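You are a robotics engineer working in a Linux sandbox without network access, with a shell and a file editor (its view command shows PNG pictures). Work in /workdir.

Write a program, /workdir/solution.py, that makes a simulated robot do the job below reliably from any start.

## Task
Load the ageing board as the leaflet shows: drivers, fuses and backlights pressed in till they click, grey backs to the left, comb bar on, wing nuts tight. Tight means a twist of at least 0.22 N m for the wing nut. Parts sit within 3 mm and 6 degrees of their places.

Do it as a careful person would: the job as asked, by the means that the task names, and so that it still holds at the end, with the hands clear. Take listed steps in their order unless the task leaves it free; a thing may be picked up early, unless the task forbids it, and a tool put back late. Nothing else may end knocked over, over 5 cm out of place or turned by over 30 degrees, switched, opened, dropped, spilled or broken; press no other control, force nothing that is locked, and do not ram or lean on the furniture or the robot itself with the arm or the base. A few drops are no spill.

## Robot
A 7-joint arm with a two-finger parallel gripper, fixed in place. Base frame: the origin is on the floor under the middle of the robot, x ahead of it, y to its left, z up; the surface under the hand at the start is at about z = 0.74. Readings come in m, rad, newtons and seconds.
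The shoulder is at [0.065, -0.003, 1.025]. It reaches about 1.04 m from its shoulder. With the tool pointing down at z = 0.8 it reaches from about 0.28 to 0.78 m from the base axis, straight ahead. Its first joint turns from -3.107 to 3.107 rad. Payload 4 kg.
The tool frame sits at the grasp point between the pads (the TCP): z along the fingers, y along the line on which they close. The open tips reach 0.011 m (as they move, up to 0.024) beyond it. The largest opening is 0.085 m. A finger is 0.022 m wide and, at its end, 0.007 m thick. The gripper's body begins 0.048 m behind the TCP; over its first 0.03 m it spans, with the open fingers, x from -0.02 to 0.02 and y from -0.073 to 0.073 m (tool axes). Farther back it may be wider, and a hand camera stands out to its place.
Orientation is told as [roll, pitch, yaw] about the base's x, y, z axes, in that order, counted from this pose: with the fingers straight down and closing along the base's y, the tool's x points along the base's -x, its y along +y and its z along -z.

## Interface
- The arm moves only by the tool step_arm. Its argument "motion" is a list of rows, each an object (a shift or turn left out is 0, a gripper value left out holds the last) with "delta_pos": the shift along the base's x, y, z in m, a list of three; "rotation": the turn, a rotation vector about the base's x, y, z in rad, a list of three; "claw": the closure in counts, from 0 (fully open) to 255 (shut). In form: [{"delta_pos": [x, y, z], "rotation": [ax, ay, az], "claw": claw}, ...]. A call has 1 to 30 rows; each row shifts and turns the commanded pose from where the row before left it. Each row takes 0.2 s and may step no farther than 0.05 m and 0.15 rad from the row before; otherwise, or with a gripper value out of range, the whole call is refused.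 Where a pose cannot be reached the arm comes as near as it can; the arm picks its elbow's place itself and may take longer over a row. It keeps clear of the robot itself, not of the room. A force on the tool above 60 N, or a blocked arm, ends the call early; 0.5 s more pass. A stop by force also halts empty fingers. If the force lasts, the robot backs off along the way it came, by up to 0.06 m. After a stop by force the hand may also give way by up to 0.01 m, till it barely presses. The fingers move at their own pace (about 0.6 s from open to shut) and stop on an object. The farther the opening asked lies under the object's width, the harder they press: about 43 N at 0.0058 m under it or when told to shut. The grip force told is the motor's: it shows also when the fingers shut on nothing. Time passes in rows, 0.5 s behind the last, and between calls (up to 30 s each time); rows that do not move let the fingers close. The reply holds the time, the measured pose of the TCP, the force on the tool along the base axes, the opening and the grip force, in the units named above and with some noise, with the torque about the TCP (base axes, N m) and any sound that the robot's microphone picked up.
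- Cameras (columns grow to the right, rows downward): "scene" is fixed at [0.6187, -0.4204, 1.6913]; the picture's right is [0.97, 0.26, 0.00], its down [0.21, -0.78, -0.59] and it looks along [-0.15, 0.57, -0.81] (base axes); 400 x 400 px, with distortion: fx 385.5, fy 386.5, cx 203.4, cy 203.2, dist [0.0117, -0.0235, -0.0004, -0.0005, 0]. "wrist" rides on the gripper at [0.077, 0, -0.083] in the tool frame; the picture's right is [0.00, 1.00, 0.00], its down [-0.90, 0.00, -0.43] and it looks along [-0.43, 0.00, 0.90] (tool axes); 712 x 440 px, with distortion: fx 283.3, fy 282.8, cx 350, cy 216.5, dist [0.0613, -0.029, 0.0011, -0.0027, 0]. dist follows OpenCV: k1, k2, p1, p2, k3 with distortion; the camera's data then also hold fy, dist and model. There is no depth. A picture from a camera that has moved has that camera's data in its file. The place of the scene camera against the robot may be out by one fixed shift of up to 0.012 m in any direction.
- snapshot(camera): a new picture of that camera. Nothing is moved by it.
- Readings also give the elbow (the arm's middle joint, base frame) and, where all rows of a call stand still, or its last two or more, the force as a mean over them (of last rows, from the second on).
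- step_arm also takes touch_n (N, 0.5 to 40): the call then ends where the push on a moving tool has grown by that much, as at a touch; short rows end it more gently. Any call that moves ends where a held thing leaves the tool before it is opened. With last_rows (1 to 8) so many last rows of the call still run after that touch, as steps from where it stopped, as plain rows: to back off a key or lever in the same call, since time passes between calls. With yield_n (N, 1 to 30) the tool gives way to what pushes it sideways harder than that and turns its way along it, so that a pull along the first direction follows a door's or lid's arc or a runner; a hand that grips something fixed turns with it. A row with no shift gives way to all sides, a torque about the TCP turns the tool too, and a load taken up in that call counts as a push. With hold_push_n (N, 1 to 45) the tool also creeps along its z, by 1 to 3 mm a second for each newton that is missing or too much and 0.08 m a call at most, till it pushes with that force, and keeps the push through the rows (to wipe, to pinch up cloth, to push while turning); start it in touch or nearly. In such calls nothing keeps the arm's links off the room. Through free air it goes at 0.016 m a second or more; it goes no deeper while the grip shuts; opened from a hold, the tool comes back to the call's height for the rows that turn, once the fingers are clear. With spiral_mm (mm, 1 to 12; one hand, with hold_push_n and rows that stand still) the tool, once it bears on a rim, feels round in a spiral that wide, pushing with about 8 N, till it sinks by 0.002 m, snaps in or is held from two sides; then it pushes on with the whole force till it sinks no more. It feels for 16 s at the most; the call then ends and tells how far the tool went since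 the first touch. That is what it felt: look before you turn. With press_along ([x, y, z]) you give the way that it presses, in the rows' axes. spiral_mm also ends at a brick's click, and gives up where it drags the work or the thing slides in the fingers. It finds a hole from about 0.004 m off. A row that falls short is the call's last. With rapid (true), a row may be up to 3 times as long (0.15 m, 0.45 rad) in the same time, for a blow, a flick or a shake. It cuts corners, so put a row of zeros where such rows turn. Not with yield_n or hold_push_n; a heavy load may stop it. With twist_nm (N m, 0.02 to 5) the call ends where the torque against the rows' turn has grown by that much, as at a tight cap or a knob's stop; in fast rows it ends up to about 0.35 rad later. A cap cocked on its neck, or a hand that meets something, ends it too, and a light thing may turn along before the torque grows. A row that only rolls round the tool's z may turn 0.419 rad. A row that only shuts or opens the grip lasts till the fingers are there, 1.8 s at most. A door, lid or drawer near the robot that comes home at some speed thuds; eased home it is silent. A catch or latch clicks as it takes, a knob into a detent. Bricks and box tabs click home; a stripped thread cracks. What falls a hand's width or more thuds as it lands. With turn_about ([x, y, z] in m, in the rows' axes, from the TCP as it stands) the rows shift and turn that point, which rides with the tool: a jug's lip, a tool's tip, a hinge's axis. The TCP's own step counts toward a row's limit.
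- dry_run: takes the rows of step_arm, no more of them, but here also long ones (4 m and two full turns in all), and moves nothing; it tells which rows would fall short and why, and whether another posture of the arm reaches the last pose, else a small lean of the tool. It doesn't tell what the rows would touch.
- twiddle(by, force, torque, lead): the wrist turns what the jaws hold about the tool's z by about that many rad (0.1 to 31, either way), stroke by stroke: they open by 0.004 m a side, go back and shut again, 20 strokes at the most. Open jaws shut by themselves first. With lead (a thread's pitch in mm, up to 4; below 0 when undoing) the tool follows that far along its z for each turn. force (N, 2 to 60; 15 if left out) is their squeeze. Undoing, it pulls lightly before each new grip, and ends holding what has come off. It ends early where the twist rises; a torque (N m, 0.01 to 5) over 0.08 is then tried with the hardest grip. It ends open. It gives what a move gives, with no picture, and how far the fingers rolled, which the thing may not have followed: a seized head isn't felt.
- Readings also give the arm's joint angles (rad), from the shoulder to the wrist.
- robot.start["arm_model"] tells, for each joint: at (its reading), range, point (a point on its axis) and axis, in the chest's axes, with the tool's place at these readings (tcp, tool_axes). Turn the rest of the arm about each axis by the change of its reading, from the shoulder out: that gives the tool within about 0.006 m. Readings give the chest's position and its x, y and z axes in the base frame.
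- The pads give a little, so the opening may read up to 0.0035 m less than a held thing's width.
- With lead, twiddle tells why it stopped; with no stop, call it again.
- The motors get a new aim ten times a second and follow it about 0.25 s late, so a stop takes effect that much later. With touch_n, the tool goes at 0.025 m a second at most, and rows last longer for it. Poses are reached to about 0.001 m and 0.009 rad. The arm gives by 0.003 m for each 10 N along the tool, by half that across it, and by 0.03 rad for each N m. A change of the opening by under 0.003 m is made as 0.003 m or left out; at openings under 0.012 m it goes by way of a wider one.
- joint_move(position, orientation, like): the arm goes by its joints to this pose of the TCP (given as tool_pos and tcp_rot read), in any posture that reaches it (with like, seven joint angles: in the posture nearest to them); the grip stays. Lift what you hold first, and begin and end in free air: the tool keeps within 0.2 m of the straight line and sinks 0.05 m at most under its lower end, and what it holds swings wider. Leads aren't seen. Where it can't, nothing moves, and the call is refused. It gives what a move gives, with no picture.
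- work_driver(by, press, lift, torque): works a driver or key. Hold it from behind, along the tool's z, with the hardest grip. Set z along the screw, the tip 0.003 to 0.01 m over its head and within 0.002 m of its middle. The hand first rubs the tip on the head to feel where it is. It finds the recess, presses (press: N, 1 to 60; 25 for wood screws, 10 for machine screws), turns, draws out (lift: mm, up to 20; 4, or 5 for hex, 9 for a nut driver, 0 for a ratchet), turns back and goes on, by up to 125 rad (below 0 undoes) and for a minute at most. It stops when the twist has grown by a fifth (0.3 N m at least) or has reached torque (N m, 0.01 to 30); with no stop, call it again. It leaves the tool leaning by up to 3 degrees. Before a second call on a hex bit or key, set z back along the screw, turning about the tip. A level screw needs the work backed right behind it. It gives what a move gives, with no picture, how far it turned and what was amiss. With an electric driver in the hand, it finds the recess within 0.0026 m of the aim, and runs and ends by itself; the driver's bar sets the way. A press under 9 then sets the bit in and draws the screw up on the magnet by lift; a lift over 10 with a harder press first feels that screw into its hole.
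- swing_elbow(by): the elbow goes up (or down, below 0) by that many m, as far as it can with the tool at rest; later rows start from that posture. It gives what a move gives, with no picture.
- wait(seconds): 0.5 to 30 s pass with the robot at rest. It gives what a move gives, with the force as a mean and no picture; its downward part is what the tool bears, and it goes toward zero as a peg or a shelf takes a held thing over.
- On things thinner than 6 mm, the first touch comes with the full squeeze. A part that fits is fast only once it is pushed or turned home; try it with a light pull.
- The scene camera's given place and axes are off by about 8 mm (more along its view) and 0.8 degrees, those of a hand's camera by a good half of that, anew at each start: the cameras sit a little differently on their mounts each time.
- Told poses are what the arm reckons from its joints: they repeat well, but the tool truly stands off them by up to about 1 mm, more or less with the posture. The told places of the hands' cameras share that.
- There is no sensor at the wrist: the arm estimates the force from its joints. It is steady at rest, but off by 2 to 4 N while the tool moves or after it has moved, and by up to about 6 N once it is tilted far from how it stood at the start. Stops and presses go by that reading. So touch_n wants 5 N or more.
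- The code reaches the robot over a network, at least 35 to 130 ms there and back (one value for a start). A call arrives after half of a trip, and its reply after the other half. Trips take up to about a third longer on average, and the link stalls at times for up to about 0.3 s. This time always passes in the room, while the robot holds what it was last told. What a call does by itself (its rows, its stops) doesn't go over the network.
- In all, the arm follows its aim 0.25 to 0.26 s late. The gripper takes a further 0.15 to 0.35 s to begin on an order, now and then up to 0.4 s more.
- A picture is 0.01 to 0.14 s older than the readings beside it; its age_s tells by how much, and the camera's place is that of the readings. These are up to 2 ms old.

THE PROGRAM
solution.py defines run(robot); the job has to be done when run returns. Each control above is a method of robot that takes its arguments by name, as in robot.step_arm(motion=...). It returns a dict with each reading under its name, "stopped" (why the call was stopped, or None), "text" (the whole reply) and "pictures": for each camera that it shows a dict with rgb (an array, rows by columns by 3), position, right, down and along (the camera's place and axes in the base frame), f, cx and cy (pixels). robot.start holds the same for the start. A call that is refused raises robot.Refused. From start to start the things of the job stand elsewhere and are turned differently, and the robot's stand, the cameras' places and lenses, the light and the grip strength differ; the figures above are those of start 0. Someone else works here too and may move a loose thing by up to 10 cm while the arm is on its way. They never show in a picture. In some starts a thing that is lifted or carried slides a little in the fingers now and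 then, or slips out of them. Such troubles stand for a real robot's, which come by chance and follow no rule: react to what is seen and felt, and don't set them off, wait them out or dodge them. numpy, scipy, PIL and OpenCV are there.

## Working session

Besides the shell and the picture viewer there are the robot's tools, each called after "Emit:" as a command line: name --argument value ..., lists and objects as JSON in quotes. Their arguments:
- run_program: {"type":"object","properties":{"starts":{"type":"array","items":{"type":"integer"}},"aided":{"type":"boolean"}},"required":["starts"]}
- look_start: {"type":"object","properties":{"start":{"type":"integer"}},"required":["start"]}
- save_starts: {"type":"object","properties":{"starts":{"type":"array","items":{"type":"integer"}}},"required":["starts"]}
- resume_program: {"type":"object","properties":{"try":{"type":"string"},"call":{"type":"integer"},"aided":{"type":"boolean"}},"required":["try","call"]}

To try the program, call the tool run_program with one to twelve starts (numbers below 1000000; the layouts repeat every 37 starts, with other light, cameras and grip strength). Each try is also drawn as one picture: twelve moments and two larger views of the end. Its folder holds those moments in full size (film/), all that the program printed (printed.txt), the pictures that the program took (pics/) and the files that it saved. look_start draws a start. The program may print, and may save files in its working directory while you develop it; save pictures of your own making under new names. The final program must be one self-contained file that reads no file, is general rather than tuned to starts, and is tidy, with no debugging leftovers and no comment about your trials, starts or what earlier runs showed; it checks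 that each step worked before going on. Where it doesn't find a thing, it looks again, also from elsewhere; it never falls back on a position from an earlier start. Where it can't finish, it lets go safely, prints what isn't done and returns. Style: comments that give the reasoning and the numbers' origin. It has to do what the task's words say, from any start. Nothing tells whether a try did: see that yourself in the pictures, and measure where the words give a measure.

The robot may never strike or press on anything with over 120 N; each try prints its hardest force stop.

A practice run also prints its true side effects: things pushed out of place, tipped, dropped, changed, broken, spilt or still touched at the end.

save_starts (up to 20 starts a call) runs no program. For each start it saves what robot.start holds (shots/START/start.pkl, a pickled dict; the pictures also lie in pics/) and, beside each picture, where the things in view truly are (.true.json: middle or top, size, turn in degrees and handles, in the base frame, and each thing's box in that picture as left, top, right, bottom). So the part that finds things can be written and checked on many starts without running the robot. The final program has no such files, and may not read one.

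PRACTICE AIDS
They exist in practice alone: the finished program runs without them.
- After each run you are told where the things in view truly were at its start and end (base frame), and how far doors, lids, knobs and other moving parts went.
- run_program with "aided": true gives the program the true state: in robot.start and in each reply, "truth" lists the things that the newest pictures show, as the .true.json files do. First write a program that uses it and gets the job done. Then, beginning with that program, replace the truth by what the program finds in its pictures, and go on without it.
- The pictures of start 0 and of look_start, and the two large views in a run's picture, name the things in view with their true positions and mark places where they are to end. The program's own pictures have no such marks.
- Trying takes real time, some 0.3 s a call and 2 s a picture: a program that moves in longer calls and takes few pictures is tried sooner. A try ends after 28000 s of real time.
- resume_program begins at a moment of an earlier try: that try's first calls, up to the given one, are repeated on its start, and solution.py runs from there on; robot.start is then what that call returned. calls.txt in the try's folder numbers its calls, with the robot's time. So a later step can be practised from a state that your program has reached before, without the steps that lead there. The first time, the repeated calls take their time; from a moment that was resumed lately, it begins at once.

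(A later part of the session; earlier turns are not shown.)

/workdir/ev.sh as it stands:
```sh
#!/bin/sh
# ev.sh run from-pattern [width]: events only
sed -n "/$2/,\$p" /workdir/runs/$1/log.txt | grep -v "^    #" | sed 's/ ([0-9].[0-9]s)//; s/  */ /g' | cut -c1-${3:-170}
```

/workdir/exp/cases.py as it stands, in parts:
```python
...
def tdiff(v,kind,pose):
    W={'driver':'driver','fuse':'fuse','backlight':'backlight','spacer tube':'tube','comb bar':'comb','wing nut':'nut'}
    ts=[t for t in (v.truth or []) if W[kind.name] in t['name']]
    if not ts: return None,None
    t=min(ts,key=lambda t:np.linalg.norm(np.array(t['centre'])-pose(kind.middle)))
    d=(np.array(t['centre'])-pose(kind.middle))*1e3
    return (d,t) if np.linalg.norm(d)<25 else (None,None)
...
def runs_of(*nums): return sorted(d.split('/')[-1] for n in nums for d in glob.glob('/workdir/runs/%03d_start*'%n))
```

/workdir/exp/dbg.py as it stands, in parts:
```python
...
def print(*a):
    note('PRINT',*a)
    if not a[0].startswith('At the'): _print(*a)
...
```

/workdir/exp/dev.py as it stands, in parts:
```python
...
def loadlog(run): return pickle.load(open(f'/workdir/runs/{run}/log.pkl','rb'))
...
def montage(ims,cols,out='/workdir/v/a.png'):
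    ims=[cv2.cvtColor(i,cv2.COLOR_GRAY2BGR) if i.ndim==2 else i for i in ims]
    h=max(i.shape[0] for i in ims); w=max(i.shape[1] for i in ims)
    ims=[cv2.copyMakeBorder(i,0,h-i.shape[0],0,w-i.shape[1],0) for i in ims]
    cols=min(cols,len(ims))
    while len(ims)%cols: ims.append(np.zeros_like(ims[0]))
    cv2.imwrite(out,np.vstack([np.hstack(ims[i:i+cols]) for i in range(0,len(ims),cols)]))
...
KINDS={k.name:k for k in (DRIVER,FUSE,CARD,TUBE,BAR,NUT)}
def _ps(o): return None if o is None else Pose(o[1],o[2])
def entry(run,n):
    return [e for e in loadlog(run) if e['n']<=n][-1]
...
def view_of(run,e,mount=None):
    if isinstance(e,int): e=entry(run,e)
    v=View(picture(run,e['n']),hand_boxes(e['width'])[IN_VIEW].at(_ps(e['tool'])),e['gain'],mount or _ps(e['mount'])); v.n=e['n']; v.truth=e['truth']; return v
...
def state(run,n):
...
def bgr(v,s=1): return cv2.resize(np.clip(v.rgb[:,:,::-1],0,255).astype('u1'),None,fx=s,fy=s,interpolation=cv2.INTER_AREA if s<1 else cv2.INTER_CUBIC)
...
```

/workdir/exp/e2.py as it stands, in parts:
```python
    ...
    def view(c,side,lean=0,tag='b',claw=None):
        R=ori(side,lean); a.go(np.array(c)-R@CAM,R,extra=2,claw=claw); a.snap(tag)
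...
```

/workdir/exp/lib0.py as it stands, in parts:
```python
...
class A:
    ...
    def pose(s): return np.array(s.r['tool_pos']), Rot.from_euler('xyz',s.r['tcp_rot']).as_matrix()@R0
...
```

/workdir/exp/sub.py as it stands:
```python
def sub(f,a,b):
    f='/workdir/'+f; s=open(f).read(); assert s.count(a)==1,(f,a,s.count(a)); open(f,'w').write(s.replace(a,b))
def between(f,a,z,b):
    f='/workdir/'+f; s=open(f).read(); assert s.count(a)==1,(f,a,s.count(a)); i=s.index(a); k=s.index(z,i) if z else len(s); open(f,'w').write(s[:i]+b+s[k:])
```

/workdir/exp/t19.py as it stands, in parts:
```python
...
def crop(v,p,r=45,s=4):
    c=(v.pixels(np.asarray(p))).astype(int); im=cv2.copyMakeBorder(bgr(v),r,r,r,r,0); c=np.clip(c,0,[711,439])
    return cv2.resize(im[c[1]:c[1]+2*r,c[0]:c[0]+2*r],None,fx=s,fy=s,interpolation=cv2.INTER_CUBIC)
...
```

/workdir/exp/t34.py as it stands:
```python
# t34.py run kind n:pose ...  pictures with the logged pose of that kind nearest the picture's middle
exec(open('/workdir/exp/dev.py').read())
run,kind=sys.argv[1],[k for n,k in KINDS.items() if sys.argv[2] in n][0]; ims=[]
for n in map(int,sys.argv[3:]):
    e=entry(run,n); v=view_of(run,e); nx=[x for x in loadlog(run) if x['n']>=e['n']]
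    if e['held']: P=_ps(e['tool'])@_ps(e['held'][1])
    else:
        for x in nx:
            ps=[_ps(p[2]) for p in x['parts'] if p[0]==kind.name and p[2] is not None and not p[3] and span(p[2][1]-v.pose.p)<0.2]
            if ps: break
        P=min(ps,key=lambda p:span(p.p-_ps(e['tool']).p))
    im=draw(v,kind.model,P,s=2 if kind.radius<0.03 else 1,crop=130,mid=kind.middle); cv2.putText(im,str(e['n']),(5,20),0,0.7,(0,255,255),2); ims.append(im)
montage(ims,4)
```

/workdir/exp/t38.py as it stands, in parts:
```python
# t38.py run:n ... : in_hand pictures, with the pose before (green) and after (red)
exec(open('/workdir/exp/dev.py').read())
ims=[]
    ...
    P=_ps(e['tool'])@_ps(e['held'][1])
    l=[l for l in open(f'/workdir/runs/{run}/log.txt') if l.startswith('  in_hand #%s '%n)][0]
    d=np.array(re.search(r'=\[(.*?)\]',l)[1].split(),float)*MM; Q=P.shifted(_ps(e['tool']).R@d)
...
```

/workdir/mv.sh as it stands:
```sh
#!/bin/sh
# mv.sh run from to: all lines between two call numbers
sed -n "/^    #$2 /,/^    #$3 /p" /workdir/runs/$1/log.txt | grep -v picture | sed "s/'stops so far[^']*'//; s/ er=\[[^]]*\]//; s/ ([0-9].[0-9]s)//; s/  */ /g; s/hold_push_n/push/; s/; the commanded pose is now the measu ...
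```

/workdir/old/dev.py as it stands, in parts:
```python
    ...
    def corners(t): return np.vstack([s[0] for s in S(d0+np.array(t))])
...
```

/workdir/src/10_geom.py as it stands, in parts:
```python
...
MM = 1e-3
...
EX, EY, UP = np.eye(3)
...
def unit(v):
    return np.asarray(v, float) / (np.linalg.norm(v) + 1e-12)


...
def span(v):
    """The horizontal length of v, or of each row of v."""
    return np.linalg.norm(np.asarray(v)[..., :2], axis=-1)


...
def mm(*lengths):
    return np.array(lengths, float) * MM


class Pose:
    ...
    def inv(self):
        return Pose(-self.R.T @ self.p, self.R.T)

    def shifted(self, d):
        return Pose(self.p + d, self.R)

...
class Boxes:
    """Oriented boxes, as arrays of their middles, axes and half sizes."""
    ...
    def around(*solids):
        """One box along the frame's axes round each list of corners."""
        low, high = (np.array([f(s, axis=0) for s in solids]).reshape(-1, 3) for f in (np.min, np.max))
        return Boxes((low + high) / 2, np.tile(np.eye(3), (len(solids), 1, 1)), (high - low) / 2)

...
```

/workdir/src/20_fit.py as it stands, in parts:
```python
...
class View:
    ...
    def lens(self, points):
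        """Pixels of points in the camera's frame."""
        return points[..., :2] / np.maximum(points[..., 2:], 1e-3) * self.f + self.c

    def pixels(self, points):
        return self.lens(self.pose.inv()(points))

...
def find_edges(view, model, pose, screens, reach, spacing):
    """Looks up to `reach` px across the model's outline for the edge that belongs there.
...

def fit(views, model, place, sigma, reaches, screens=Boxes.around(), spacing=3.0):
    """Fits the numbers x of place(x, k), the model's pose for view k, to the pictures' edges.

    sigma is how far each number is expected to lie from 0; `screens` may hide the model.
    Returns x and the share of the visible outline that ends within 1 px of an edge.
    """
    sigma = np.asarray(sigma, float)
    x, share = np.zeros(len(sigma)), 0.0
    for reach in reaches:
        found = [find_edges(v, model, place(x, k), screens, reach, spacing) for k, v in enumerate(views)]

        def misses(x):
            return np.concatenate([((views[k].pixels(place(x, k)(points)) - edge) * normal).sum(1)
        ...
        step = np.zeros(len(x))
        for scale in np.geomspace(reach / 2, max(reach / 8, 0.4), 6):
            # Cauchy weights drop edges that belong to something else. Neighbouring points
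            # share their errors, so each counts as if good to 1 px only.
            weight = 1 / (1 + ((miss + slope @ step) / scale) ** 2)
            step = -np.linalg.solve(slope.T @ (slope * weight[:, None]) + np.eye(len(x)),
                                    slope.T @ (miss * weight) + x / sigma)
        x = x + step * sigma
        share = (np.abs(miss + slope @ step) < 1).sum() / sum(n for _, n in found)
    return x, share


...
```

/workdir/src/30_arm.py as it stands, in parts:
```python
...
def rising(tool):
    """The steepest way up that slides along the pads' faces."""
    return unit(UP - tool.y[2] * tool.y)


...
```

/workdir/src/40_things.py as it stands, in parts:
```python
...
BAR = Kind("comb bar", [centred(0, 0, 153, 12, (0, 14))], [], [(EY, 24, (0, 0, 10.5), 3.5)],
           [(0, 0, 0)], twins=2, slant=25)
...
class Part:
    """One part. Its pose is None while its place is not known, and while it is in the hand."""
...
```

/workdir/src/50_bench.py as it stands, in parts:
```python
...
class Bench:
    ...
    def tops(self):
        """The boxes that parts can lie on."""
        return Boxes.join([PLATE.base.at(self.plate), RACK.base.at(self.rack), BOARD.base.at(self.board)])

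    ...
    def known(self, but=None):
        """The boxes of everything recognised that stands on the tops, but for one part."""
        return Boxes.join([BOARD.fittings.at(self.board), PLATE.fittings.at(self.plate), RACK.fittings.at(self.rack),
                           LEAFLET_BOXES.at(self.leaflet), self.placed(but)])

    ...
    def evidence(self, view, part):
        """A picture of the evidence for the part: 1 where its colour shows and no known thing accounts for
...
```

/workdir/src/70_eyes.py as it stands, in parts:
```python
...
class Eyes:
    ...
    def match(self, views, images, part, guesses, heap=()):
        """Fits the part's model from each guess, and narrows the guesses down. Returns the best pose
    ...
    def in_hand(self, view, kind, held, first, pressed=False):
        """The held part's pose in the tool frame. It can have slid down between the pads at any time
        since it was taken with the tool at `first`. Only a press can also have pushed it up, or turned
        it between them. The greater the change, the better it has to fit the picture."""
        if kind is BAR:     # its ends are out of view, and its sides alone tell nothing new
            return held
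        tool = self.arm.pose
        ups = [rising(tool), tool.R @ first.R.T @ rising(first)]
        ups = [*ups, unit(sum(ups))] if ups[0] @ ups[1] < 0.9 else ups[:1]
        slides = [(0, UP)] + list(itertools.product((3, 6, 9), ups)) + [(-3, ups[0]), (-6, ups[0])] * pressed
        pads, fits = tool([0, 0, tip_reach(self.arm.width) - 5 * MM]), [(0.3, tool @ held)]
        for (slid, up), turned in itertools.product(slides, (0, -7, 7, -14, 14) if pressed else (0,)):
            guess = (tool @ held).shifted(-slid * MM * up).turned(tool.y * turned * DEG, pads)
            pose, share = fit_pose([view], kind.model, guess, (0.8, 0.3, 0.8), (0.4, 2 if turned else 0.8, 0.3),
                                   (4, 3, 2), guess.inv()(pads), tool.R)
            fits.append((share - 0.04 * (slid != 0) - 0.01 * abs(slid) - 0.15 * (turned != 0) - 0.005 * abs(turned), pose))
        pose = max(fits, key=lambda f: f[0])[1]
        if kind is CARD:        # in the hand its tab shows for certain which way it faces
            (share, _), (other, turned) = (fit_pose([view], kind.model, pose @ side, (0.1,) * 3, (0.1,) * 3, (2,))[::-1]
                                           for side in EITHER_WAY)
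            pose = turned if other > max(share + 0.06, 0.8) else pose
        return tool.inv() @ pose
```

View /workdir/v/a.png

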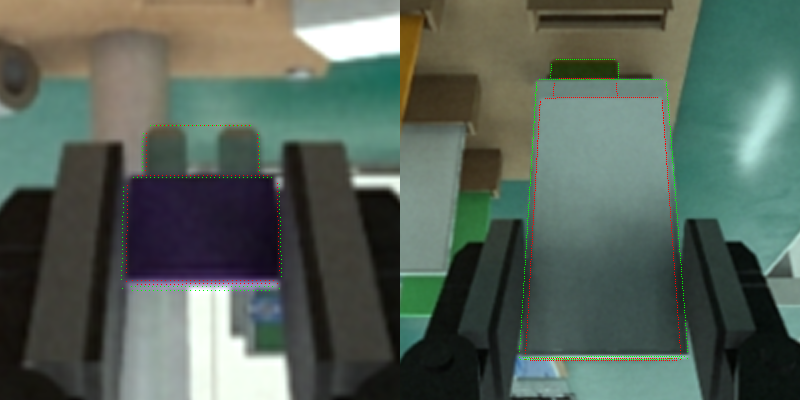

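```bash
cd /workdir && cat > exp/t39.py <<'E'
# in_hand against the truth, also with made-up slides
exec(open('/workdir/exp/dev.py').read())
import collections
res=collections.defaultdict(list)
for run in runs_of(*map(int,sys.argv[1:])):
    L=loadlog(run)
    for l in open(f'/workdir/runs/{run}/log.txt'):
        m=re.match(r'  in_hand #(\d+).*TRUTH',l)
        if not m: continue
        k=[e['n'] for e in L].index(int(m[1])); e=L[k]
        if L[k-1]['held']: continue
        try: v=view_of(run,e)
        except Exception: continue
        kind=KINDS[e['held'][0]]; j=state(run,e['n']); held=_ps(e['held'][1]); tool=_ps(e['tool']); first=_ps(L[k-1]['tool'])
        d0,t=tdiff(v,kind,tool@held)
        if d0 is None or kind is BAR: continue
        for name,sh in (('0',0*UP),('now3',3*MM*rising(tool)),('now6',6*MM*rising(tool)),('first5',5*MM*tool.R@first.R.T@rising(first))):
            h=tool.inv()@(tool@held).shifted(sh)
            r=j.eyes.in_hand(v,kind,h,first); d,_=tdiff(v,kind,tool@r)
            if d is None: d=np.ones(3)*20
            res[kind.name,name].append((np.linalg.norm(d[:2]),abs(d[2]),run[-3:],e['n']))
for k,r in sorted(res.items()):
    a=np.array([x[:2] for x in r]); print(k,len(r),'xy med %.1f p90 %.1f max %.1f | z p90 %.1f max %.1f'%(np.median(a[:,0]),np.percentile(a[:,0],90),a[:,0].max(),np.percentile(a[:,1],90),a[:,1].max()),'n>2.5:',(a[:,0]>2.5).sum())
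E
python exp/t39.py 27 28 29 > /tmp/before.txt
cat > /tmp/e.py <<'E'
exec(open('/workdir/exp/sub.py').read())
sub('src/20_fit.py','screens=Boxes.around(), spacing=3.0):','screens=Boxes.around(), spacing=3.0, tolerance=1.0):')
sub('src/20_fit.py','ends within 1 px of an edge.','ends within `tolerance` px of an edge.')
sub('src/20_fit.py','slope @ step) < 1).sum()','slope @ step) < tolerance).sum()')
sub('src/70_eyes.py','''        for (slid, up), turned in itertools.product(slides, (0, -7, 7, -14, 14) if pressed else (0,)):
''','''        # Beside the dark pads an edge can seem 1 px off, which in depth would make 5 mm. So the fit
        # hardly moves the part along the line of sight, and near misses count as hits.
        sight = unit(pads - view.pose.p)
        axes = np.column_stack([np.cross(tool.y, sight), tool.y, sight])
        for (slid, up), turned in itertools.product(slides, (0, -7, 7, -14, 14) if pressed else (0,)):
''')
sub('src/70_eyes.py','''(0.8, 0.3, 0.8), (0.4, 2 if turned else 0.8, 0.3),
                                   (4, 3, 2), guess.inv()(pads), tool.R)''','''(0.8, 0.3, 0.3), (0.4, 2 if turned else 0.8, 0.3),
                                   (4, 3, 3), guess.inv()(pads), axes, tolerance=1.8)''')
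E
python /tmp/e.py; python exp/t39.py 27 28 29 > /tmp/after.txt; paste -d'\n' /tmp/before.txt /tmp/after.txt
```

```text
('backlight', '0') 30 xy med 0.7 p90 1.1 max 11.4 | z p90 1.3 max 1.5 n>2.5: 2
('backlight', '0') 30 xy med 0.7 p90 1.0 max 1.1 | z p90 1.3 max 1.4 n>2.5: 0
('backlight', 'first5') 30 xy med 0.7 p90 1.4 max 2.2 | z p90 4.3 max 4.5 n>2.5: 0
('backlight', 'first5') 30 xy med 0.7 p90 2.7 max 4.0 | z p90 4.2 max 4.4 n>2.5: 5
('backlight', 'now3') 30 xy med 0.7 p90 1.2 max 4.7 | z p90 2.4 max 3.0 n>2.5: 2
('backlight', 'now3') 30 xy med 0.6 p90 1.4 max 4.0 | z p90 2.5 max 2.9 n>2.5: 2
('backlight', 'now6') 30 xy med 0.6 p90 1.1 max 9.9 | z p90 4.9 max 5.4 n>2.5: 2
('backlight', 'now6') 30 xy med 0.6 p90 1.7 max 8.5 | z p90 5.2 max 7.2 n>2.5: 3
('driver', '0') 18 xy med 1.0 p90 1.4 max 1.6 | z p90 2.2 max 2.9 n>2.5: 0
('driver', '0') 18 xy med 1.0 p90 1.3 max 1.5 | z p90 2.1 max 2.6 n>2.5: 0
('driver', 'first5') 18 xy med 1.0 p90 2.0 max 2.1 | z p90 2.1 max 3.9 n>2.5: 0
('driver', 'first5') 18 xy med 1.1 p90 3.1 max 3.7 | z p90 1.7 max 3.6 n>2.5: 3
('driver', 'now3') 18 xy med 1.1 p90 1.7 max 2.7 | z p90 2.6 max 2.9 n>2.5: 1
('driver', 'now3') 18 xy med 1.1 p90 2.0 max 3.1 | z p90 2.1 max 2.6 n>2.5: 1
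('driver', 'now6') 18 xy med 1.0 p90 1.4 max 1.6 | z p90 2.6 max 2.9 n>2.5: 0
('driver', 'now6') 18 xy med 1.1 p90 1.5 max 1.8 | z p90 2.4 max 2.8 n>2.5: 0
('fuse', '0') 28 xy med 1.1 p90 4.3 max 6.3 | z p90 2.0 max 2.9 n>2.5: 9
('fuse', '0') 28 xy med 0.6 p90 2.2 max 6.6 | z p90 1.7 max 2.6 n>2.5: 2
('fuse', 'first5') 28 xy med 1.4 p90 4.5 max 5.4 | z p90 2.3 max 4.2 n>2.5: 10
('fuse', 'first5') 28 xy med 1.0 p90 2.0 max 5.4 | z p90 3.5 max 4.2 n>2.5: 2
('fuse', 'now3') 28 xy med 1.2 p90 4.5 max 7.1 | z p90 3.0 max 3.7 n>2.5: 10
('fuse', 'now3') 28 xy med 1.1 p90 2.9 max 7.6 | z p90 2.3 max 2.6 n>2.5: 3
('fuse', 'now6') 28 xy med 1.2 p90 6.1 max 6.7 | z p90 2.4 max 7.0 n>2.5: 7
('fuse', 'now6') 28 xy med 0.7 p90 4.1 max 7.0 | z p90 2.4 max 5.0 n>2.5: 4
('spacer tube', '0') 2 xy med 0.5 p90 0.8 max 0.9 | z p90 2.5 max 2.8 n>2.5: 0
('spacer tube', '0') 2 xy med 0.1 p90 0.2 max 0.2 | z p90 0.5 max 0.5 n>2.5: 0
('spacer tube', 'first5') 2 xy med 0.5 p90 0.6 max 0.6 | z p90 1.2 max 1.2 n>2.5: 0
('spacer tube', 'first5') 2 xy med 0.4 p90 0.5 max 0.5 | z p90 1.2 max 1.2 n>2.5: 0
('spacer tube', 'now3') 2 xy med 0.6 p90 0.7 max 0.7 | z p90 1.7 max 1.8 n>2.5: 0
('spacer tube', 'now3') 2 xy med 0.5 p90 0.8 max 0.8 | z p90 1.9 max 2.1 n>2.5: 0
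('spacer tube', 'now6') 2 xy med 0.6 p90 0.7 max 0.7 | z p90 1.7 max 1.8 n>2.5: 0
('spacer tube', 'now6') 2 xy med 0.5 p90 0.8 max 0.8 | z p90 1.9 max 2.1 n>2.5: 0
('wing nut', '0') 1 xy med 0.3 p90 0.3 max 0.3 | z p90 0.4 max 0.4 n>2.5: 0
('wing nut', '0') 1 xy med 0.3 p90 0.3 max 0.3 | z p90 0.4 max 0.4 n>2.5: 0
('wing nut', 'first5') 1 xy med 0.9 p90 0.9 max 0.9 | z p90 0.5 max 0.5 n>2.5: 0
('wing nut', 'first5') 1 xy med 1.6 p90 1.6 max 1.6 | z p90 0.3 max 0.3 n>2.5: 0
('wing nut', 'now3') 1 xy med 1.1 p90 1.1 max 1.1 | z p90 0.6 max 0.6 n>2.5: 0
('wing nut', 'now3') 1 xy med 0.3 p90 0.3 max 0.3 | z p90 0.4 max 0.4 n>2.5: 0
('wing nut', 'now6') 1 xy med 0.3 p90 0.3 max 0.3 | z p90 0.4 max 0.4 n>2.5: 0
('wing nut', 'now6') 1 xy med 0.3 p90 0.3 max 0.3 | z p90 0.4 max 0.4 n>2.5: 0
```

```bash
cd /workdir && cat > exp/t40.py <<'E'
exec(open('/workdir/exp/dev.py').read())
# edge offsets (px, + = outside the model) by side, for held fuses and cards with no slide
for run,ns in (('029_start15',(1370,1412,1515,1599,1665,2346)),('029_start12',(1378,1548,2058))):
  for n in ns:
    e=entry(run,n); v=view_of(run,e); kind=KINDS[e['held'][0]]; P=_ps(e['tool'])@_ps(e['held'][1]); out=[]
    raw=v.rgb.copy()
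    for g in (1,2.2):
        v.rgb=100*(np.maximum(raw,0)/100)**g
        (pts,nrm,edge),cnt=find_edges(v,kind.model,P,Boxes.around(),3,2)
        off=((edge-v.pixels(P(pts)))*nrm).sum(1); c=v.pixels(P(kind.middle)); off*=np.sign(((edge-c)*nrm).sum(1))
        d=(edge-c); hor=np.abs(nrm[:,0])>0.7
        out.append([round(float(np.median(off[m])),1) if m.sum() else None for m in (hor&(d[:,0]<0),hor&(d[:,0]>0),~hor&(d[:,1]<0),~hor&(d[:,1]>0))])
    print(n,kind.name,'w=%.1f'%(e['width']*1e3),out)
E
python exp/t40.py
```

```text
1370 fuse w=19.2 [[-0.7, -0.6, 0.0, -0.9], [-0.6, 0.4, 0.3, -0.7]]
1412 fuse w=19.2 [[-0.8, -0.2, 0.2, -1.6], [-0.4, -0.0, 0.4, -1.2]]
1515 fuse w=19.2 [[-1.3, -0.4, 0.6, -1.1], [-1.2, -0.3, 0.8, -1.1]]
1599 fuse w=19.2 [[-0.5, -0.9, -0.3, -0.8], [-0.4, -0.7, -0.0, -0.4]]
1665 fuse w=19.2 [[-0.6, -0.4, 0.0, -1.1], [-0.5, -0.2, 0.2, -0.8]]
2346 backlight w=38.1 [[0.1, 0.1, 0.2, -1.0], [0.3, 0.0, 0.1, -0.7]]
1378 fuse w=18.5 [[-0.3, 0.2, 0.3, -1.6], [-0.4, 0.1, -1.1, -1.5]]
1548 fuse w=19.2 [[-0.9, -0.6, -0.7, -0.7], [-0.8, 0.1, -0.4, -0.4]]
2058 backlight w=38.1 [[-0.6, -0.7, 1.4, -1.1], [-0.7, -0.7, 1.2, -1.2]]
```

```bash
cd /workdir && cat > /tmp/e.py <<'E'
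exec(open('/workdir/exp/sub.py').read())
sub('src/70_eyes.py','''            fits.append((share - 0.04 * (slid != 0) - 0.01 * abs(slid) - 0.15 * (turned != 0) - 0.005 * abs(turned), pose))
''','''            share -= (0.04 + 0.1 * (up @ sight) ** 16 + 0.01 * abs(slid)) * (slid != 0)
            fits.append((share - (0.15 + 0.005 * abs(turned)) * (turned != 0), pose))
''')
E
python /tmp/e.py; python exp/t39.py 27 28 29 | head -12; ./ev.sh 029_start12 '== right wing nut' 150 | head -24; python exp/t34.py 029_start12 nut 91 97 103 109
```

```text
('backlight', '0') 30 xy med 0.7 p90 1.0 max 1.1 | z p90 1.3 max 1.4 n>2.5: 0
('backlight', 'first5') 30 xy med 0.7 p90 2.7 max 4.0 | z p90 4.2 max 4.4 n>2.5: 5
('backlight', 'now3') 30 xy med 0.6 p90 1.4 max 4.0 | z p90 2.6 max 2.9 n>2.5: 2
('backlight', 'now6') 30 xy med 0.6 p90 1.7 max 8.5 | z p90 5.2 max 7.2 n>2.5: 3
('driver', '0') 18 xy med 0.8 p90 1.3 max 1.5 | z p90 1.4 max 2.6 n>2.5: 0
('driver', 'first5') 18 xy med 1.1 p90 3.1 max 3.7 | z p90 1.7 max 3.6 n>2.5: 3
('driver', 'now3') 18 xy med 1.1 p90 1.5 max 1.8 | z p90 2.3 max 2.6 n>2.5: 0
('driver', 'now6') 18 xy med 1.1 p90 1.5 max 1.8 | z p90 2.4 max 2.8 n>2.5: 0
('fuse', '0') 28 xy med 0.6 p90 1.5 max 3.4 | z p90 1.4 max 2.6 n>2.5: 1
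('fuse', 'first5') 28 xy med 1.0 p90 2.1 max 5.4 | z p90 3.5 max 4.2 n>2.5: 2
('fuse', 'now3') 28 xy med 1.1 p90 2.9 max 7.6 | z p90 2.3 max 2.6 n>2.5: 3
('fuse', 'now6') 28 xy med 0.7 p90 2.4 max 7.0 | z p90 2.4 max 5.0 n>2.5: 2
== right wing nut
 plan wing nut w=38/48 d=6.0 yaw -39 lean 25 roll 0 -> stage yaw -59 lean -37 at [563. 157. 746.] tilt 28
 refit #88 wing nut share 0.97 moved [0.3 0.1 0. ] rot [-0. 0. -0.2] 
 in_hand #97 foot d(tool)=[-0.3 0.1 -0.1] rot [-0.1 -0.2 0.1] share 0.88/0.88 TRUTH wing nut d=[0.3 0. 0.4] tilt 28/28 yaw -134.0
 sink True d=[ 0.2 0.1 -3.1]
 examine for white wing nut at [560. 160. 755.]
 match #103 white wing nut g=1 n=0 score 0.08 [562.3 153.3 740.6] [-137.4 -9.6 25.1] TRUTH wing nut d=[ 4.5 -1.5 0.4] tilt 0/27 yaw -134.0
 match #103 white wing nut g=54 n=9 score 0.76 [564.4 155.7 739.4] [-134.2 0. -0. ] TRUTH wing nut d=[0.6 0.3 0.5] tilt 0/0 yaw -134.0
 match #103 white wing nut g=174 n=0 score 0.23 [463.7 95.4 739.2] [-48.8 0.4 -11.1] TRUTH wing nut d=[99.8 59.3 0.9] tilt 0/11 yaw -134.0
 ENTER white wing nut [564.4 155.7 739.4] [-134.2 0. -0. ]
 plan wing nut w=38/48 d=5.0 yaw -60 lean -0 roll 0 -> HOME yaw 24 lean -0 at [670. 260. 857.] tilt 0
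 refit #109 wing nut share 0.00 moved [0. 0. 0.] rot [0. 0. 0.] TRUTH wing nut d=[-44.4 -77.7 0.5] tilt 0/0 yaw -138.0
 !! Job.pick: Trouble('the wing nut is not where it was')
PRINT At the right wing nut: the wing nut is not where it was.
 recovered likely [564.4 155.7 739.4] [-134.2 0. -0. ]
 examine for white wing nut at [564. 156. 749.]
 match #112 white wing nut g=1 n=0 score -0.50 [564.4 155.7 739.4] [-134.2 0. -0. ] TRUTH wing nut d=[-44.4 -77.7 0.5] tilt 0/0 yaw -138.0
 match #112 white wing nut g=174 n=0 score 0.23 [461.2 87.9 749.7] [150.9 -4.6 99.5] TRUTH wing nut d=[ 54.1 -18.7 2. ] tilt 0/99 yaw -138.0
 examine for white wing nut at [656. -4. 746.]
 match #118 white wing nut g=174 n=0 score 0.17 [597.3 -37.7 749. ] [-35.8 -9.8 101.8] TRUTH wing nut d=[-71.8 123.9 3.1] tilt 0/102 yaw -138.0
 examine for white wing nut at [672. 311. 768.]
 match #125 white wing nut g=174 n=0 score 0.42 [596.5 248.8 781.9] [-47.4 5.3 140. ] TRUTH wing nut d=[ -71.2 -166.9 -24.2] tilt 0/140 yaw -138.0
 match #125 white wing nut g=54 n=10 score 0.27 [606.8 255.3 774.1] [-80.2 -1.1 124.6] 
 match #125 white wing nut g=174 n=0 score 0.40 [575.2 281.3 768.9] [-44.5 0. 90. ] 
```

```bash
cd /workdir && cat > exp/t41.py <<'E'
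# t41.py run:n:x,y,z:kind:colour ... pictures from n on (3) round a point, with evidence
exec(open('/workdir/exp/dev.py').read())
ims=[]
for a in sys.argv[1:]:
    run,n,pt,kind,col=a.split(':'); run=run.replace('s','_start'); pt=np.array(pt.split(','),float)*MM
    es=[e for e in loadlog(run) if e['n']>=int(n)][:3]; j=state(run,es[0]['n']); part=Part([k for m,k in KINDS.items() if kind in m][0],col)
    print('specks near',(span(j.bench.specks-pt)<0.03).sum(),'after',(span(state(run,[e for e in loadlog(run) if e['n']>=int(n)][3]['n']).bench.specks-pt)<0.03).sum())
    R=50 if part.kind.radius<0.03 else 100
    for e in es:
        v=view_of(run,e); ims.append(crop(v,pt,R,100//R)); ev=j.bench.evidence(v,part); v.rgb=np.dstack([ev*127+127]*3); ims.append(crop(v,pt,R,100//R))
montage(ims,6)
E
python exp/t41.py 029s12:112:520,78,750:nut:white; grep -n "examine\|match" runs/029_start12/log.txt | sed -n 9,60p | grep -v "g=1 " | cut -c1-120 | sed 's/  */ /g' | awk 'NR%1==0' | grep examine | cut -c1-70;  ./ev.sh 029_start15 'examine for white wing nut' 150 | sed -n '/match #88[6-9]\|match #89/,$p' | head -14; ./ev.sh 029_start4 'match #246[1-9]' 150 | head -24
```

```text
specks near 0 after 4
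91: examine for white wing nut at [580. 114. 746.]
101: examine for white wing nut at [688. 51. 749.]
132: examine for white wing nut at [560. 160. 755.]
151: examine for white wing nut at [564. 156. 749.]
160: examine for white wing nut at [656. -4. 746.]
168: examine for white wing nut at [672. 311. 768.]
189: examine for white wing nut at [565. 278. 768.]
228: examine for white wing nut at [466. 341. 753.]
250: examine for white wing nut at [582. 231. 757.]
259: examine for white wing nut at [525. 307. 768.]
277: examine for white wing nut at [545. 388. 768.]
316: examine for white wing nut at [577. 293. 768.]
337: examine for white wing nut at [678. 276. 768.]
355: examine for white wing nut at [508. 329. 768.]
363: examine for white wing nut at [587. 250. 768.]
405: examine for white wing nut at [449. 398. 768.]
 match #888 white wing nut g=1 n=0 score 0.19 [393.1 427.5 742.3] [-162.6 2.9 27.4] 
 match #888 white wing nut g=54 n=5 score 0.17 [394.6 425.9 745.9] [-110.5 -0.1 98.6] 
 match #888 white wing nut g=174 n=0 score 0.05 [413.8 385.7 772.9] [152.7 5.7 122.9] 
 examine for white wing nut at [517. 258. 768.]
 match #896 white wing nut g=174 n=0 score 0.39 [488.2 289.6 790.5] [ -51.7 29.6 -168.9] 
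 match #896 white wing nut g=54 n=13 score 0.27 [466.9 314. 771.6] [ 89.9 -5.5 117.9] 
 match #896 white wing nut g=174 n=0 score 0.36 [478.3 293.2 778.8] [142.6 1. 147.9] 
 examine for white wing nut at [475. 313. 768.]
 match #916 white wing nut g=54 n=11 score 0.14 [460.2 283.8 770.1] [150.5 8.1 102.5] 
 match #916 white wing nut g=174 n=0 score 0.35 [433.2 344.3 782.9] [142.3 -2.9 158.3] 
 match #916 white wing nut g=174 n=0 score 0.36 [556.3 220.1 772.3] [-92.3 6.8 124.3] 
 examine for white wing nut at [408. 389. 768.]
 match #932 white wing nut g=174 n=0 score -0.21 [325.6 323.6 833.5] [-46. 2.5 120.7] 
 examine for white wing nut at [440. 304. 758.]
 match #2462 white spacer tube g=1 n=0 score -0.32 [643.6 115. 744. ] [-30.5 -0.5 17.3] TRUTH silver sp d=[4.9 7.3 1.8] tilt 0/17 yaw -31.0
 match #2462 white spacer tube g=125 n=0 score 0.50 [498.2 72.8 831.6] [-165.6 -0. 58.4] TRUTH silver sp d=[152.5 5.3 -68.1] tilt 0/58 yaw -31.0
 match #2462 white spacer tube g=5 n=39 score -0.28 [473.9 77.1 749. ] [140.4 0. 90. ] TRUTH silver sp d=[142. 3.4 36. ] tilt 0/90 yaw -31.0
 match #2462 white backlight g=20 n=40 score -0.18 [473.8 81.9 741.5] [-41.7 -0. -90. ] TRUTH white plu d=[-116.1 258.4 27.5] tilt 90/90 yaw -139.0
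 match #2462 white wing nut g=54 n=29 score 0.83 [509. 106.2 747.7] [169.2 -17.8 89.7] 
 ENTER white wing nut [509. 106.2 747.7] [169.2 -17.8 89.7]
 examine for white spacer tube at [371. 377. 768.]
 match #2483 white spacer tube g=5 n=118 score -0.08 [346.2 352.8 770.5] [135.1 -0. 90. ] TRUTH silver sp d=[ 266.9 -269.9 14.5] tilt 0/90 yaw -31.0
 match #2483 white backlight g=20 n=117 score 0.76 [352.3 410.2 768.3] [ 41.4 -18.6 90. ] TRUTH white plu d=[ 5.6 -6.3 0.6] tilt 90/90 yaw -139.0
 match #2483 white wing nut g=54 n=86 score -0.02 [354.9 393.5 769.5] [88.2 2.6 84.2] TRUTH wing nut d=[ 146.1 -278.3 -22.5] tilt 90/84 yaw 169.0
 match #2483 white spacer tube g=125 n=0 score 0.37 [366. 481.4 749. ] [-46. 0. 90.] TRUTH silver sp d=[ 305.4 -340.9 36. ] tilt 0/90 yaw -31.0
 ENTER white backlight [352.3 410.2 768.3] [ 41.4 -18.6 90. ]
 examine for white spacer tube at [327. 469. 748.]
 match #2493 white spacer tube g=5 n=210 score -0.33 [326.6 475. 740. ] [65.5 0. -0. ] TRUTH silver sp d=[ 315.4 -363. 4. ] tilt 0/0 yaw -31.0
 match #2493 white backlight g=20 n=233 score 0.01 [341.8 512.4 743.3] [-18.5 -1.4 85.8] TRUTH white plu d=[ 4.7 -7.2 -1.3] tilt 90/86 yaw -47.0
 match #2493 white wing nut g=54 n=106 score 0.06 [336.8 489.6 746.7] [ 6.3 3.2 82.4] 
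 match #2493 white spacer tube g=125 n=0 score 0.06 [328.6 457.2 740. ] [-141.6 -0. -0. ] TRUTH silver sp d=[ 313.4 -345.2 4. ] tilt 0/0 yaw -31.0
 examine for white spacer tube at [354. 531. 749.]
 match #2501 white spacer tube g=5 n=88 score -0.14 [358.9 555.5 739.5] [-167.5 2.3 -10. ] TRUTH silver sp d=[ 283.1 -436.2 5.2] tilt 0/10 yaw -31.0
 match #2501 white backlight g=20 n=247 score 0.01 [340.5 519.5 747.9] [-12.6 1.6 90.8] TRUTH white plu d=[ 1.8 -13. -2.3] tilt 90/91 yaw -47.0
 match #2501 white wing nut g=54 n=92 score -0.02 [368.5 552.2 753.3] [-44.5 2.5 122.1] TRUTH wing nut d=[ 148.6 -431.2 0.1] tilt 90/122 yaw 169.0
 match #2501 white spacer tube g=125 n=0 score 0.43 [295.4 442.6 749. ] [133.4 0. 90. ] TRUTH silver sp d=[ 316.8 -358.8 36. ] tilt 0/90 yaw -31.0
 match #2501 white spacer tube g=5 n=217 score -0.10 [341.2 520. 749. ] [-13.5 -0. 90. ] TRUTH silver sp d=[ 310.3 -368.1 36. ] tilt 0/90 yaw -31.0
 match #2501 white backlight g=20 n=241 score -0.03 [343.8 519.7 743.5] [-17.3 -7. 87.6] TRUTH white plu d=[ 2. -14.2 -0.2] tilt 90/88 yaw -47.0
```

View /workdir/v/a.png

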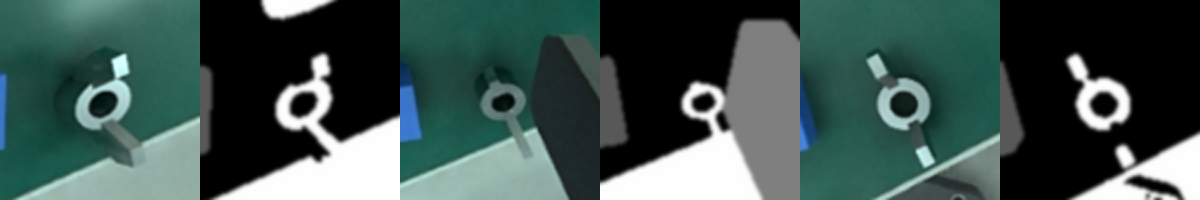

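```bash
cd /workdir && cat > exp/t42.py <<'E'
# t42.py run:n[:x,y,z] ... whole pictures with known boxes and specks
exec(open('/workdir/exp/dev.py').read())
ims=[]
for a in sys.argv[1:]:
    run,n,*pt=a.split(':'); run=run.replace('s','_start'); e=entry(run,int(n)); v=view_of(run,e); j=state(run,e['n']); im=bgr(v)
    for c in (j.bench.known()+j.bench.tops()).corners():
        s=v.pose.inv()(c)
        if s[:,2].min()>0.01: cv2.polylines(im,[cv2.convexHull(np.rint(v.lens(s)).astype(np.int32))],True,(0,255,255),1)
    for q,c in zip(v.pixels(j.bench.specks+7*MM*UP),j.bench.speck_colours):
        if abs(q).max()<2000: cv2.circle(im,tuple(map(int,q)),1,(0,0,255) if c==0 else (255,0,255),-1)
    for p in pt: cv2.circle(im,tuple(map(int,v.pixels(np.array(p.split(','),float)*MM))),25,(0,0,255),1)
    ims.append(im)
montage(ims,2)
E
python exp/t42.py 029s12:114:520,78,750 029s4:2464:650,122,785
```

```text
(no output)
```

View /workdir/v/a.png

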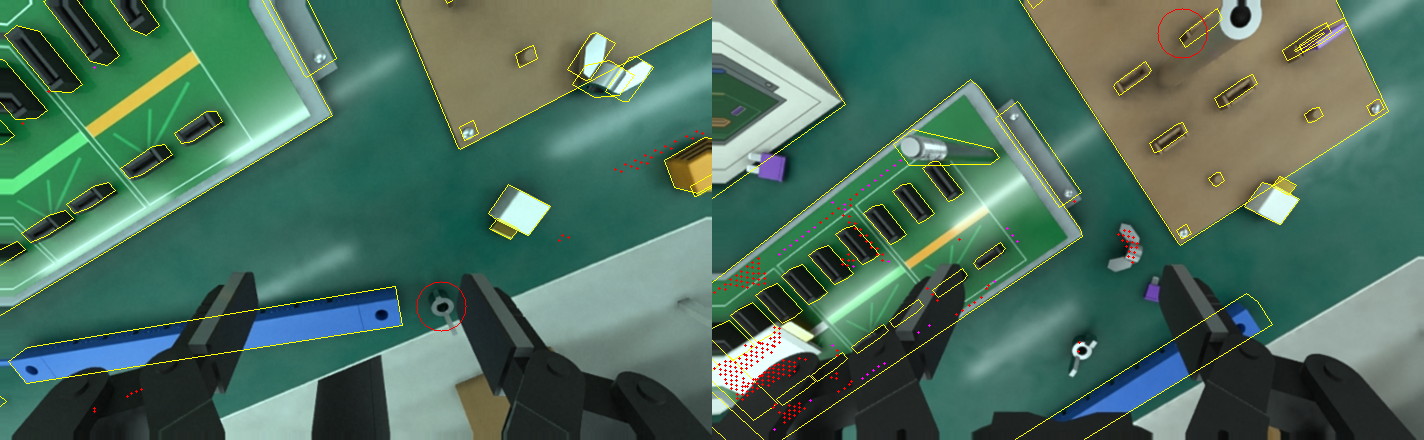

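```bash
cd /workdir && ./ev.sh 029_start4 '== right spacer tube' 150 | head -5; grep -n "tube" runs/029_start4/log.txt | head -3 | cut -c1-150; python exp/t41.py 029s4:2462:648,122,790:tube:white; cp v/a.png v/b.png; grep -h "tube" runs/02[5678]*/log.txt | grep "ENTER\|refit" | cut -c1-130 | sed 's/  */ /g' | head -40
```

```text
== right spacer tube
 plan spacer tube w=18/28 d=10.9 yaw 31 lean 0 roll 0 -> HOME yaw -7 lean -0 at [564. 225. 761.] tilt 0
 refit #2450 spacer tube share 0.88 moved [ 0.6 0.3 -0.1] rot [ 0. -0. -0.] TRUTH silver sp d=[-0. -0.4 -0.7] tilt 0/0 yaw -45.0
 DROP j at [642. 118. 809.]
 recovered likely [641.8 117.8 747.7] [-31.3 -0.3 19.6]
3523:== right spacer tube
3524:  plan spacer tube w=18/28 d=10.9 yaw 31 lean 0 roll 0 -> HOME yaw -7 lean -0 at [564. 225. 761.] tilt 0 (0.3s)
3528:  refit #2450 spacer tube share 0.88 moved [ 0.6  0.3 -0.1] rot [ 0. -0. -0.] TRUTH silver sp d=[-0.  -0.4 -0.7] tilt 0/0 yaw -45.0 (0.0s)
specks near 0 after 0
 refit #1267 spacer tube share 0.77 moved [0.1 0.2 0. ] rot [ 0. -0.1 -0. ] TRUTH silver sp d=[-0.6 -0.9 -0.3] tilt 0/0 yaw -45.
 refit #2176 spacer tube share 0.85 moved [-0. -0.3 0. ] rot [ 0.1 -0.1 0. ] TRUTH silver sp d=[0.1 0.2 0.3] tilt 0/0 yaw -45.
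 refit #2189 spacer tube share 0.89 moved [-0.1 -0.4 0.1] rot [-0. 0. -0.] TRUTH silver sp d=[0.6 0.4 1.1] tilt 0/0 yaw -45.0 (
 refit #2194 spacer tube share 0.72 moved [ 0. -0.2 0. ] rot [ 0. -0. -0.] TRUTH silver sp d=[ 0.4 -0.3 0.3] tilt 0/0 yaw -45.
 refit #2265 spacer tube share 0.98 moved [ 0.3 0.1 -0.4] rot [-0.1 0. 0.1] TRUTH silver sp d=[ 0.3 -0.2 0.1] tilt 90/90 yaw
 refit #2289 spacer tube share 0.98 moved [ 0.7 0.4 -0. ] rot [ 0. -0. -0.2] TRUTH silver sp d=[-0.2 0.8 0.2] tilt 90/90 yaw
 refit #2307 spacer tube share 0.54 moved [ 0.1 0.7 -0.1] rot [ 0. 0. -0.1] TRUTH silver sp d=[-0.4 0.5 -0.2] tilt 90/90 yaw
 refit #2331 spacer tube share 0.65 moved [-0.2 -0. -0.2] rot [-0. -0. 0.5] TRUTH silver sp d=[ 0.5 0.3 -0.1] tilt 90/90 yaw
 refit #2347 spacer tube share 0.94 moved [-0.5 1.1 0.6] rot [-0.1 0.1 0. ] TRUTH silver sp d=[ 0.9 -1.2 0.7] tilt 180/0 yaw
 refit #1328 spacer tube share 0.82 moved [ 0.3 -0. -0. ] rot [ 0. -0. 0.] TRUTH silver sp d=[-0.6 -0.1 -0.5] tilt 0/0 yaw -90.
 refit #1348 spacer tube share 0.89 moved [-0.2 0. -0.1] rot [ 0. -0.1 0. ] TRUTH silver sp d=[ 0.3 0.3 -0.1] tilt 90/91 yaw
 refit #1376 spacer tube share 0.68 moved [-0.2 -0.3 -0.1] rot [0. 0. 0.1] TRUTH silver sp d=[ 0.3 0.2 -0.6] tilt 90/90 yaw -1
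 refit #1393 spacer tube share 0.89 moved [ 0.4 -0.3 0.3] rot [ 0. -0.1 0. ] TRUTH silver sp d=[-0.6 0.1 0.5] tilt 180/0 yaw
 refit #1398 spacer tube share 0.82 moved [ 0.1 0. -0. ] rot [-0.1 -0. 0. ] TRUTH silver sp d=[-0.5 -0.1 -0.5] tilt 0/0 yaw -
 refit #1411 spacer tube share 0.94 moved [ 0.2 -0. 0. ] rot [ 0.1 0. -0. ] TRUTH silver sp d=[-0.5 -0.2 0.4] tilt 0/0 yaw -
 refit #310 spacer tube share 0.82 moved [ 0.2 -0. 0. ] rot [ 0.1 -0. 0. ] TRUTH silver sp d=[-0.1 0.2 0.2] tilt 0/0 yaw -4
 refit #324 spacer tube share 0.92 moved [-0.3 -0.1 0.1] rot [-0. 0.1 -0. ] TRUTH silver sp d=[0.6 0.2 1.3] tilt 0/0 yaw -45.0
 refit #328 spacer tube share 0.79 moved [0.2 0. 0. ] rot [ 0.1 -0. 0. ] TRUTH silver sp d=[ 0.2 -0.4 0.2] tilt 0/0 yaw -45.0
 refit #341 spacer tube share 0.94 moved [-0.8 0.3 0.1] rot [ 0. -0. 0.] TRUTH silver sp d=[ 0.2 -0.2 1.2] tilt 0/0 yaw -105.
```

View /workdir/v/b.png

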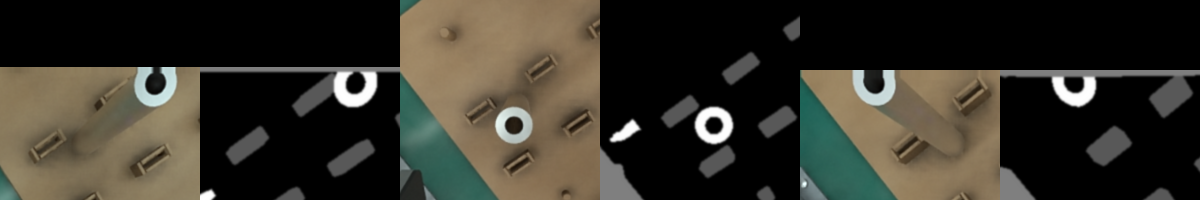

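```bash
cd /workdir && ./ev.sh 029_start15 'match #888' 120 | grep -n "ENTER\|examine\|FAILED" | head -22 | tr '\n' ';' | sed 's/ examine for white wing nut at//g'; echo; python exp/t42.py 029s15:890 029s15:2504; ./mv.sh 029_start15 2502 2506 150; ./mv.sh 029_start12 1329 1333 150
```

```text
4: [517. 258. 768.];8: [475. 313. 768.];12: [408. 389. 768.];14: [440. 304. 758.];19: [399. 364. 768.];21: [551. 195. 761.];25: [473. 299. 768.];28: [564. 211. 768.];33: [522. 258. 768.];36: [521. 363. 768.];40: [441. 323. 768.];44: [414. 361. 768.];46: [476. 107. 747.];48: [492. 543. 747.];52: [611. -17. 747.];54:FAILED right wing nut (151.6s);58: [782. 133. 752.];62: ENTER white wing nut [760.6 131. 751.2] [40.8 16.9 89.6];65: [785. 141. 751.];68: ENTER white wing nut [767.3 141.9 751.4] [46. 17.5 90.4];71: [792. 152. 751.];74: ENTER white wing nut [774.8 150.8 751.1] [82.1 17.9 89.6];
 #2502 13 t=4606 p=[424.7 217. 803.8] e=[ 0.1 -0.1 -0.1] F=[-1.31 -0.59 0.46] w=29.6 
 refit #2503 driver share 0.94 moved [-0. 0.1 0. ] rot [0. 0. 0.1] TRUTH green dri d=[0.3 0.5 0.5] tilt 90/90 yaw -127.0
 #2504 4 t=4608 p=[424.8 216.6 794.1] e=[ 0.3 -0.6 0.1] F=[-1.14 -1.52 1.25] w=29.6 
 #2505 7{'touch_n': 12} t=4610 p=[425.8 217.7 772.5] e=[1.2 0.6 3.5] F=[-2. 0.2 8.1] w=30.0 
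 !! Job.pick: Trouble('something keeps the fingers off the driver')
PRINT At the green driver: something keeps the fingers off the driver.
 #2506 4 t=4611 p=[425.8 217.6 772.5] e=[0.4 0.1 0.7] F=[-1.91 0.04 3.8 ] w=30.0 
 #1329 15 t=2489 p=[481.6 240.4 799.3] e=[ 0.2 0.6 -0. ] F=[ 0.08 -1.49 -1.05] w=24.1 
 refit #1330 fuse share 0.73 moved [ 0.4 -0.1 -0.1] rot [0. 0. 0.] TRUTH purple fu d=[0.3 0.6 0.5] tilt 87/83 yaw -166.0
 #1331 4 t=2491 p=[482.1 239.4 789.7] e=[ 0.3 -0.3 0.4] F=[ 0.31 -0.51 -0.64] w=24.1 
 #1332 7{'touch_n': 7} t=2493 p=[482.6 240.7 771.2] e=[0.7 1.1 9.7] F=[ 0.4 -1.3 1.1] w=24.1 ['touch']
 !! Job.pick: Trouble('something keeps the fingers off the fuse')
PRINT At the fuse of the green zone: something keeps the fingers off the fuse.
 #1333 6 t=2494 p=[482.2 239.5 806.8] e=[ 0.3 -0.1 0.6] F=[ 0.19 -0.38 -2.02] w=24.1 
```

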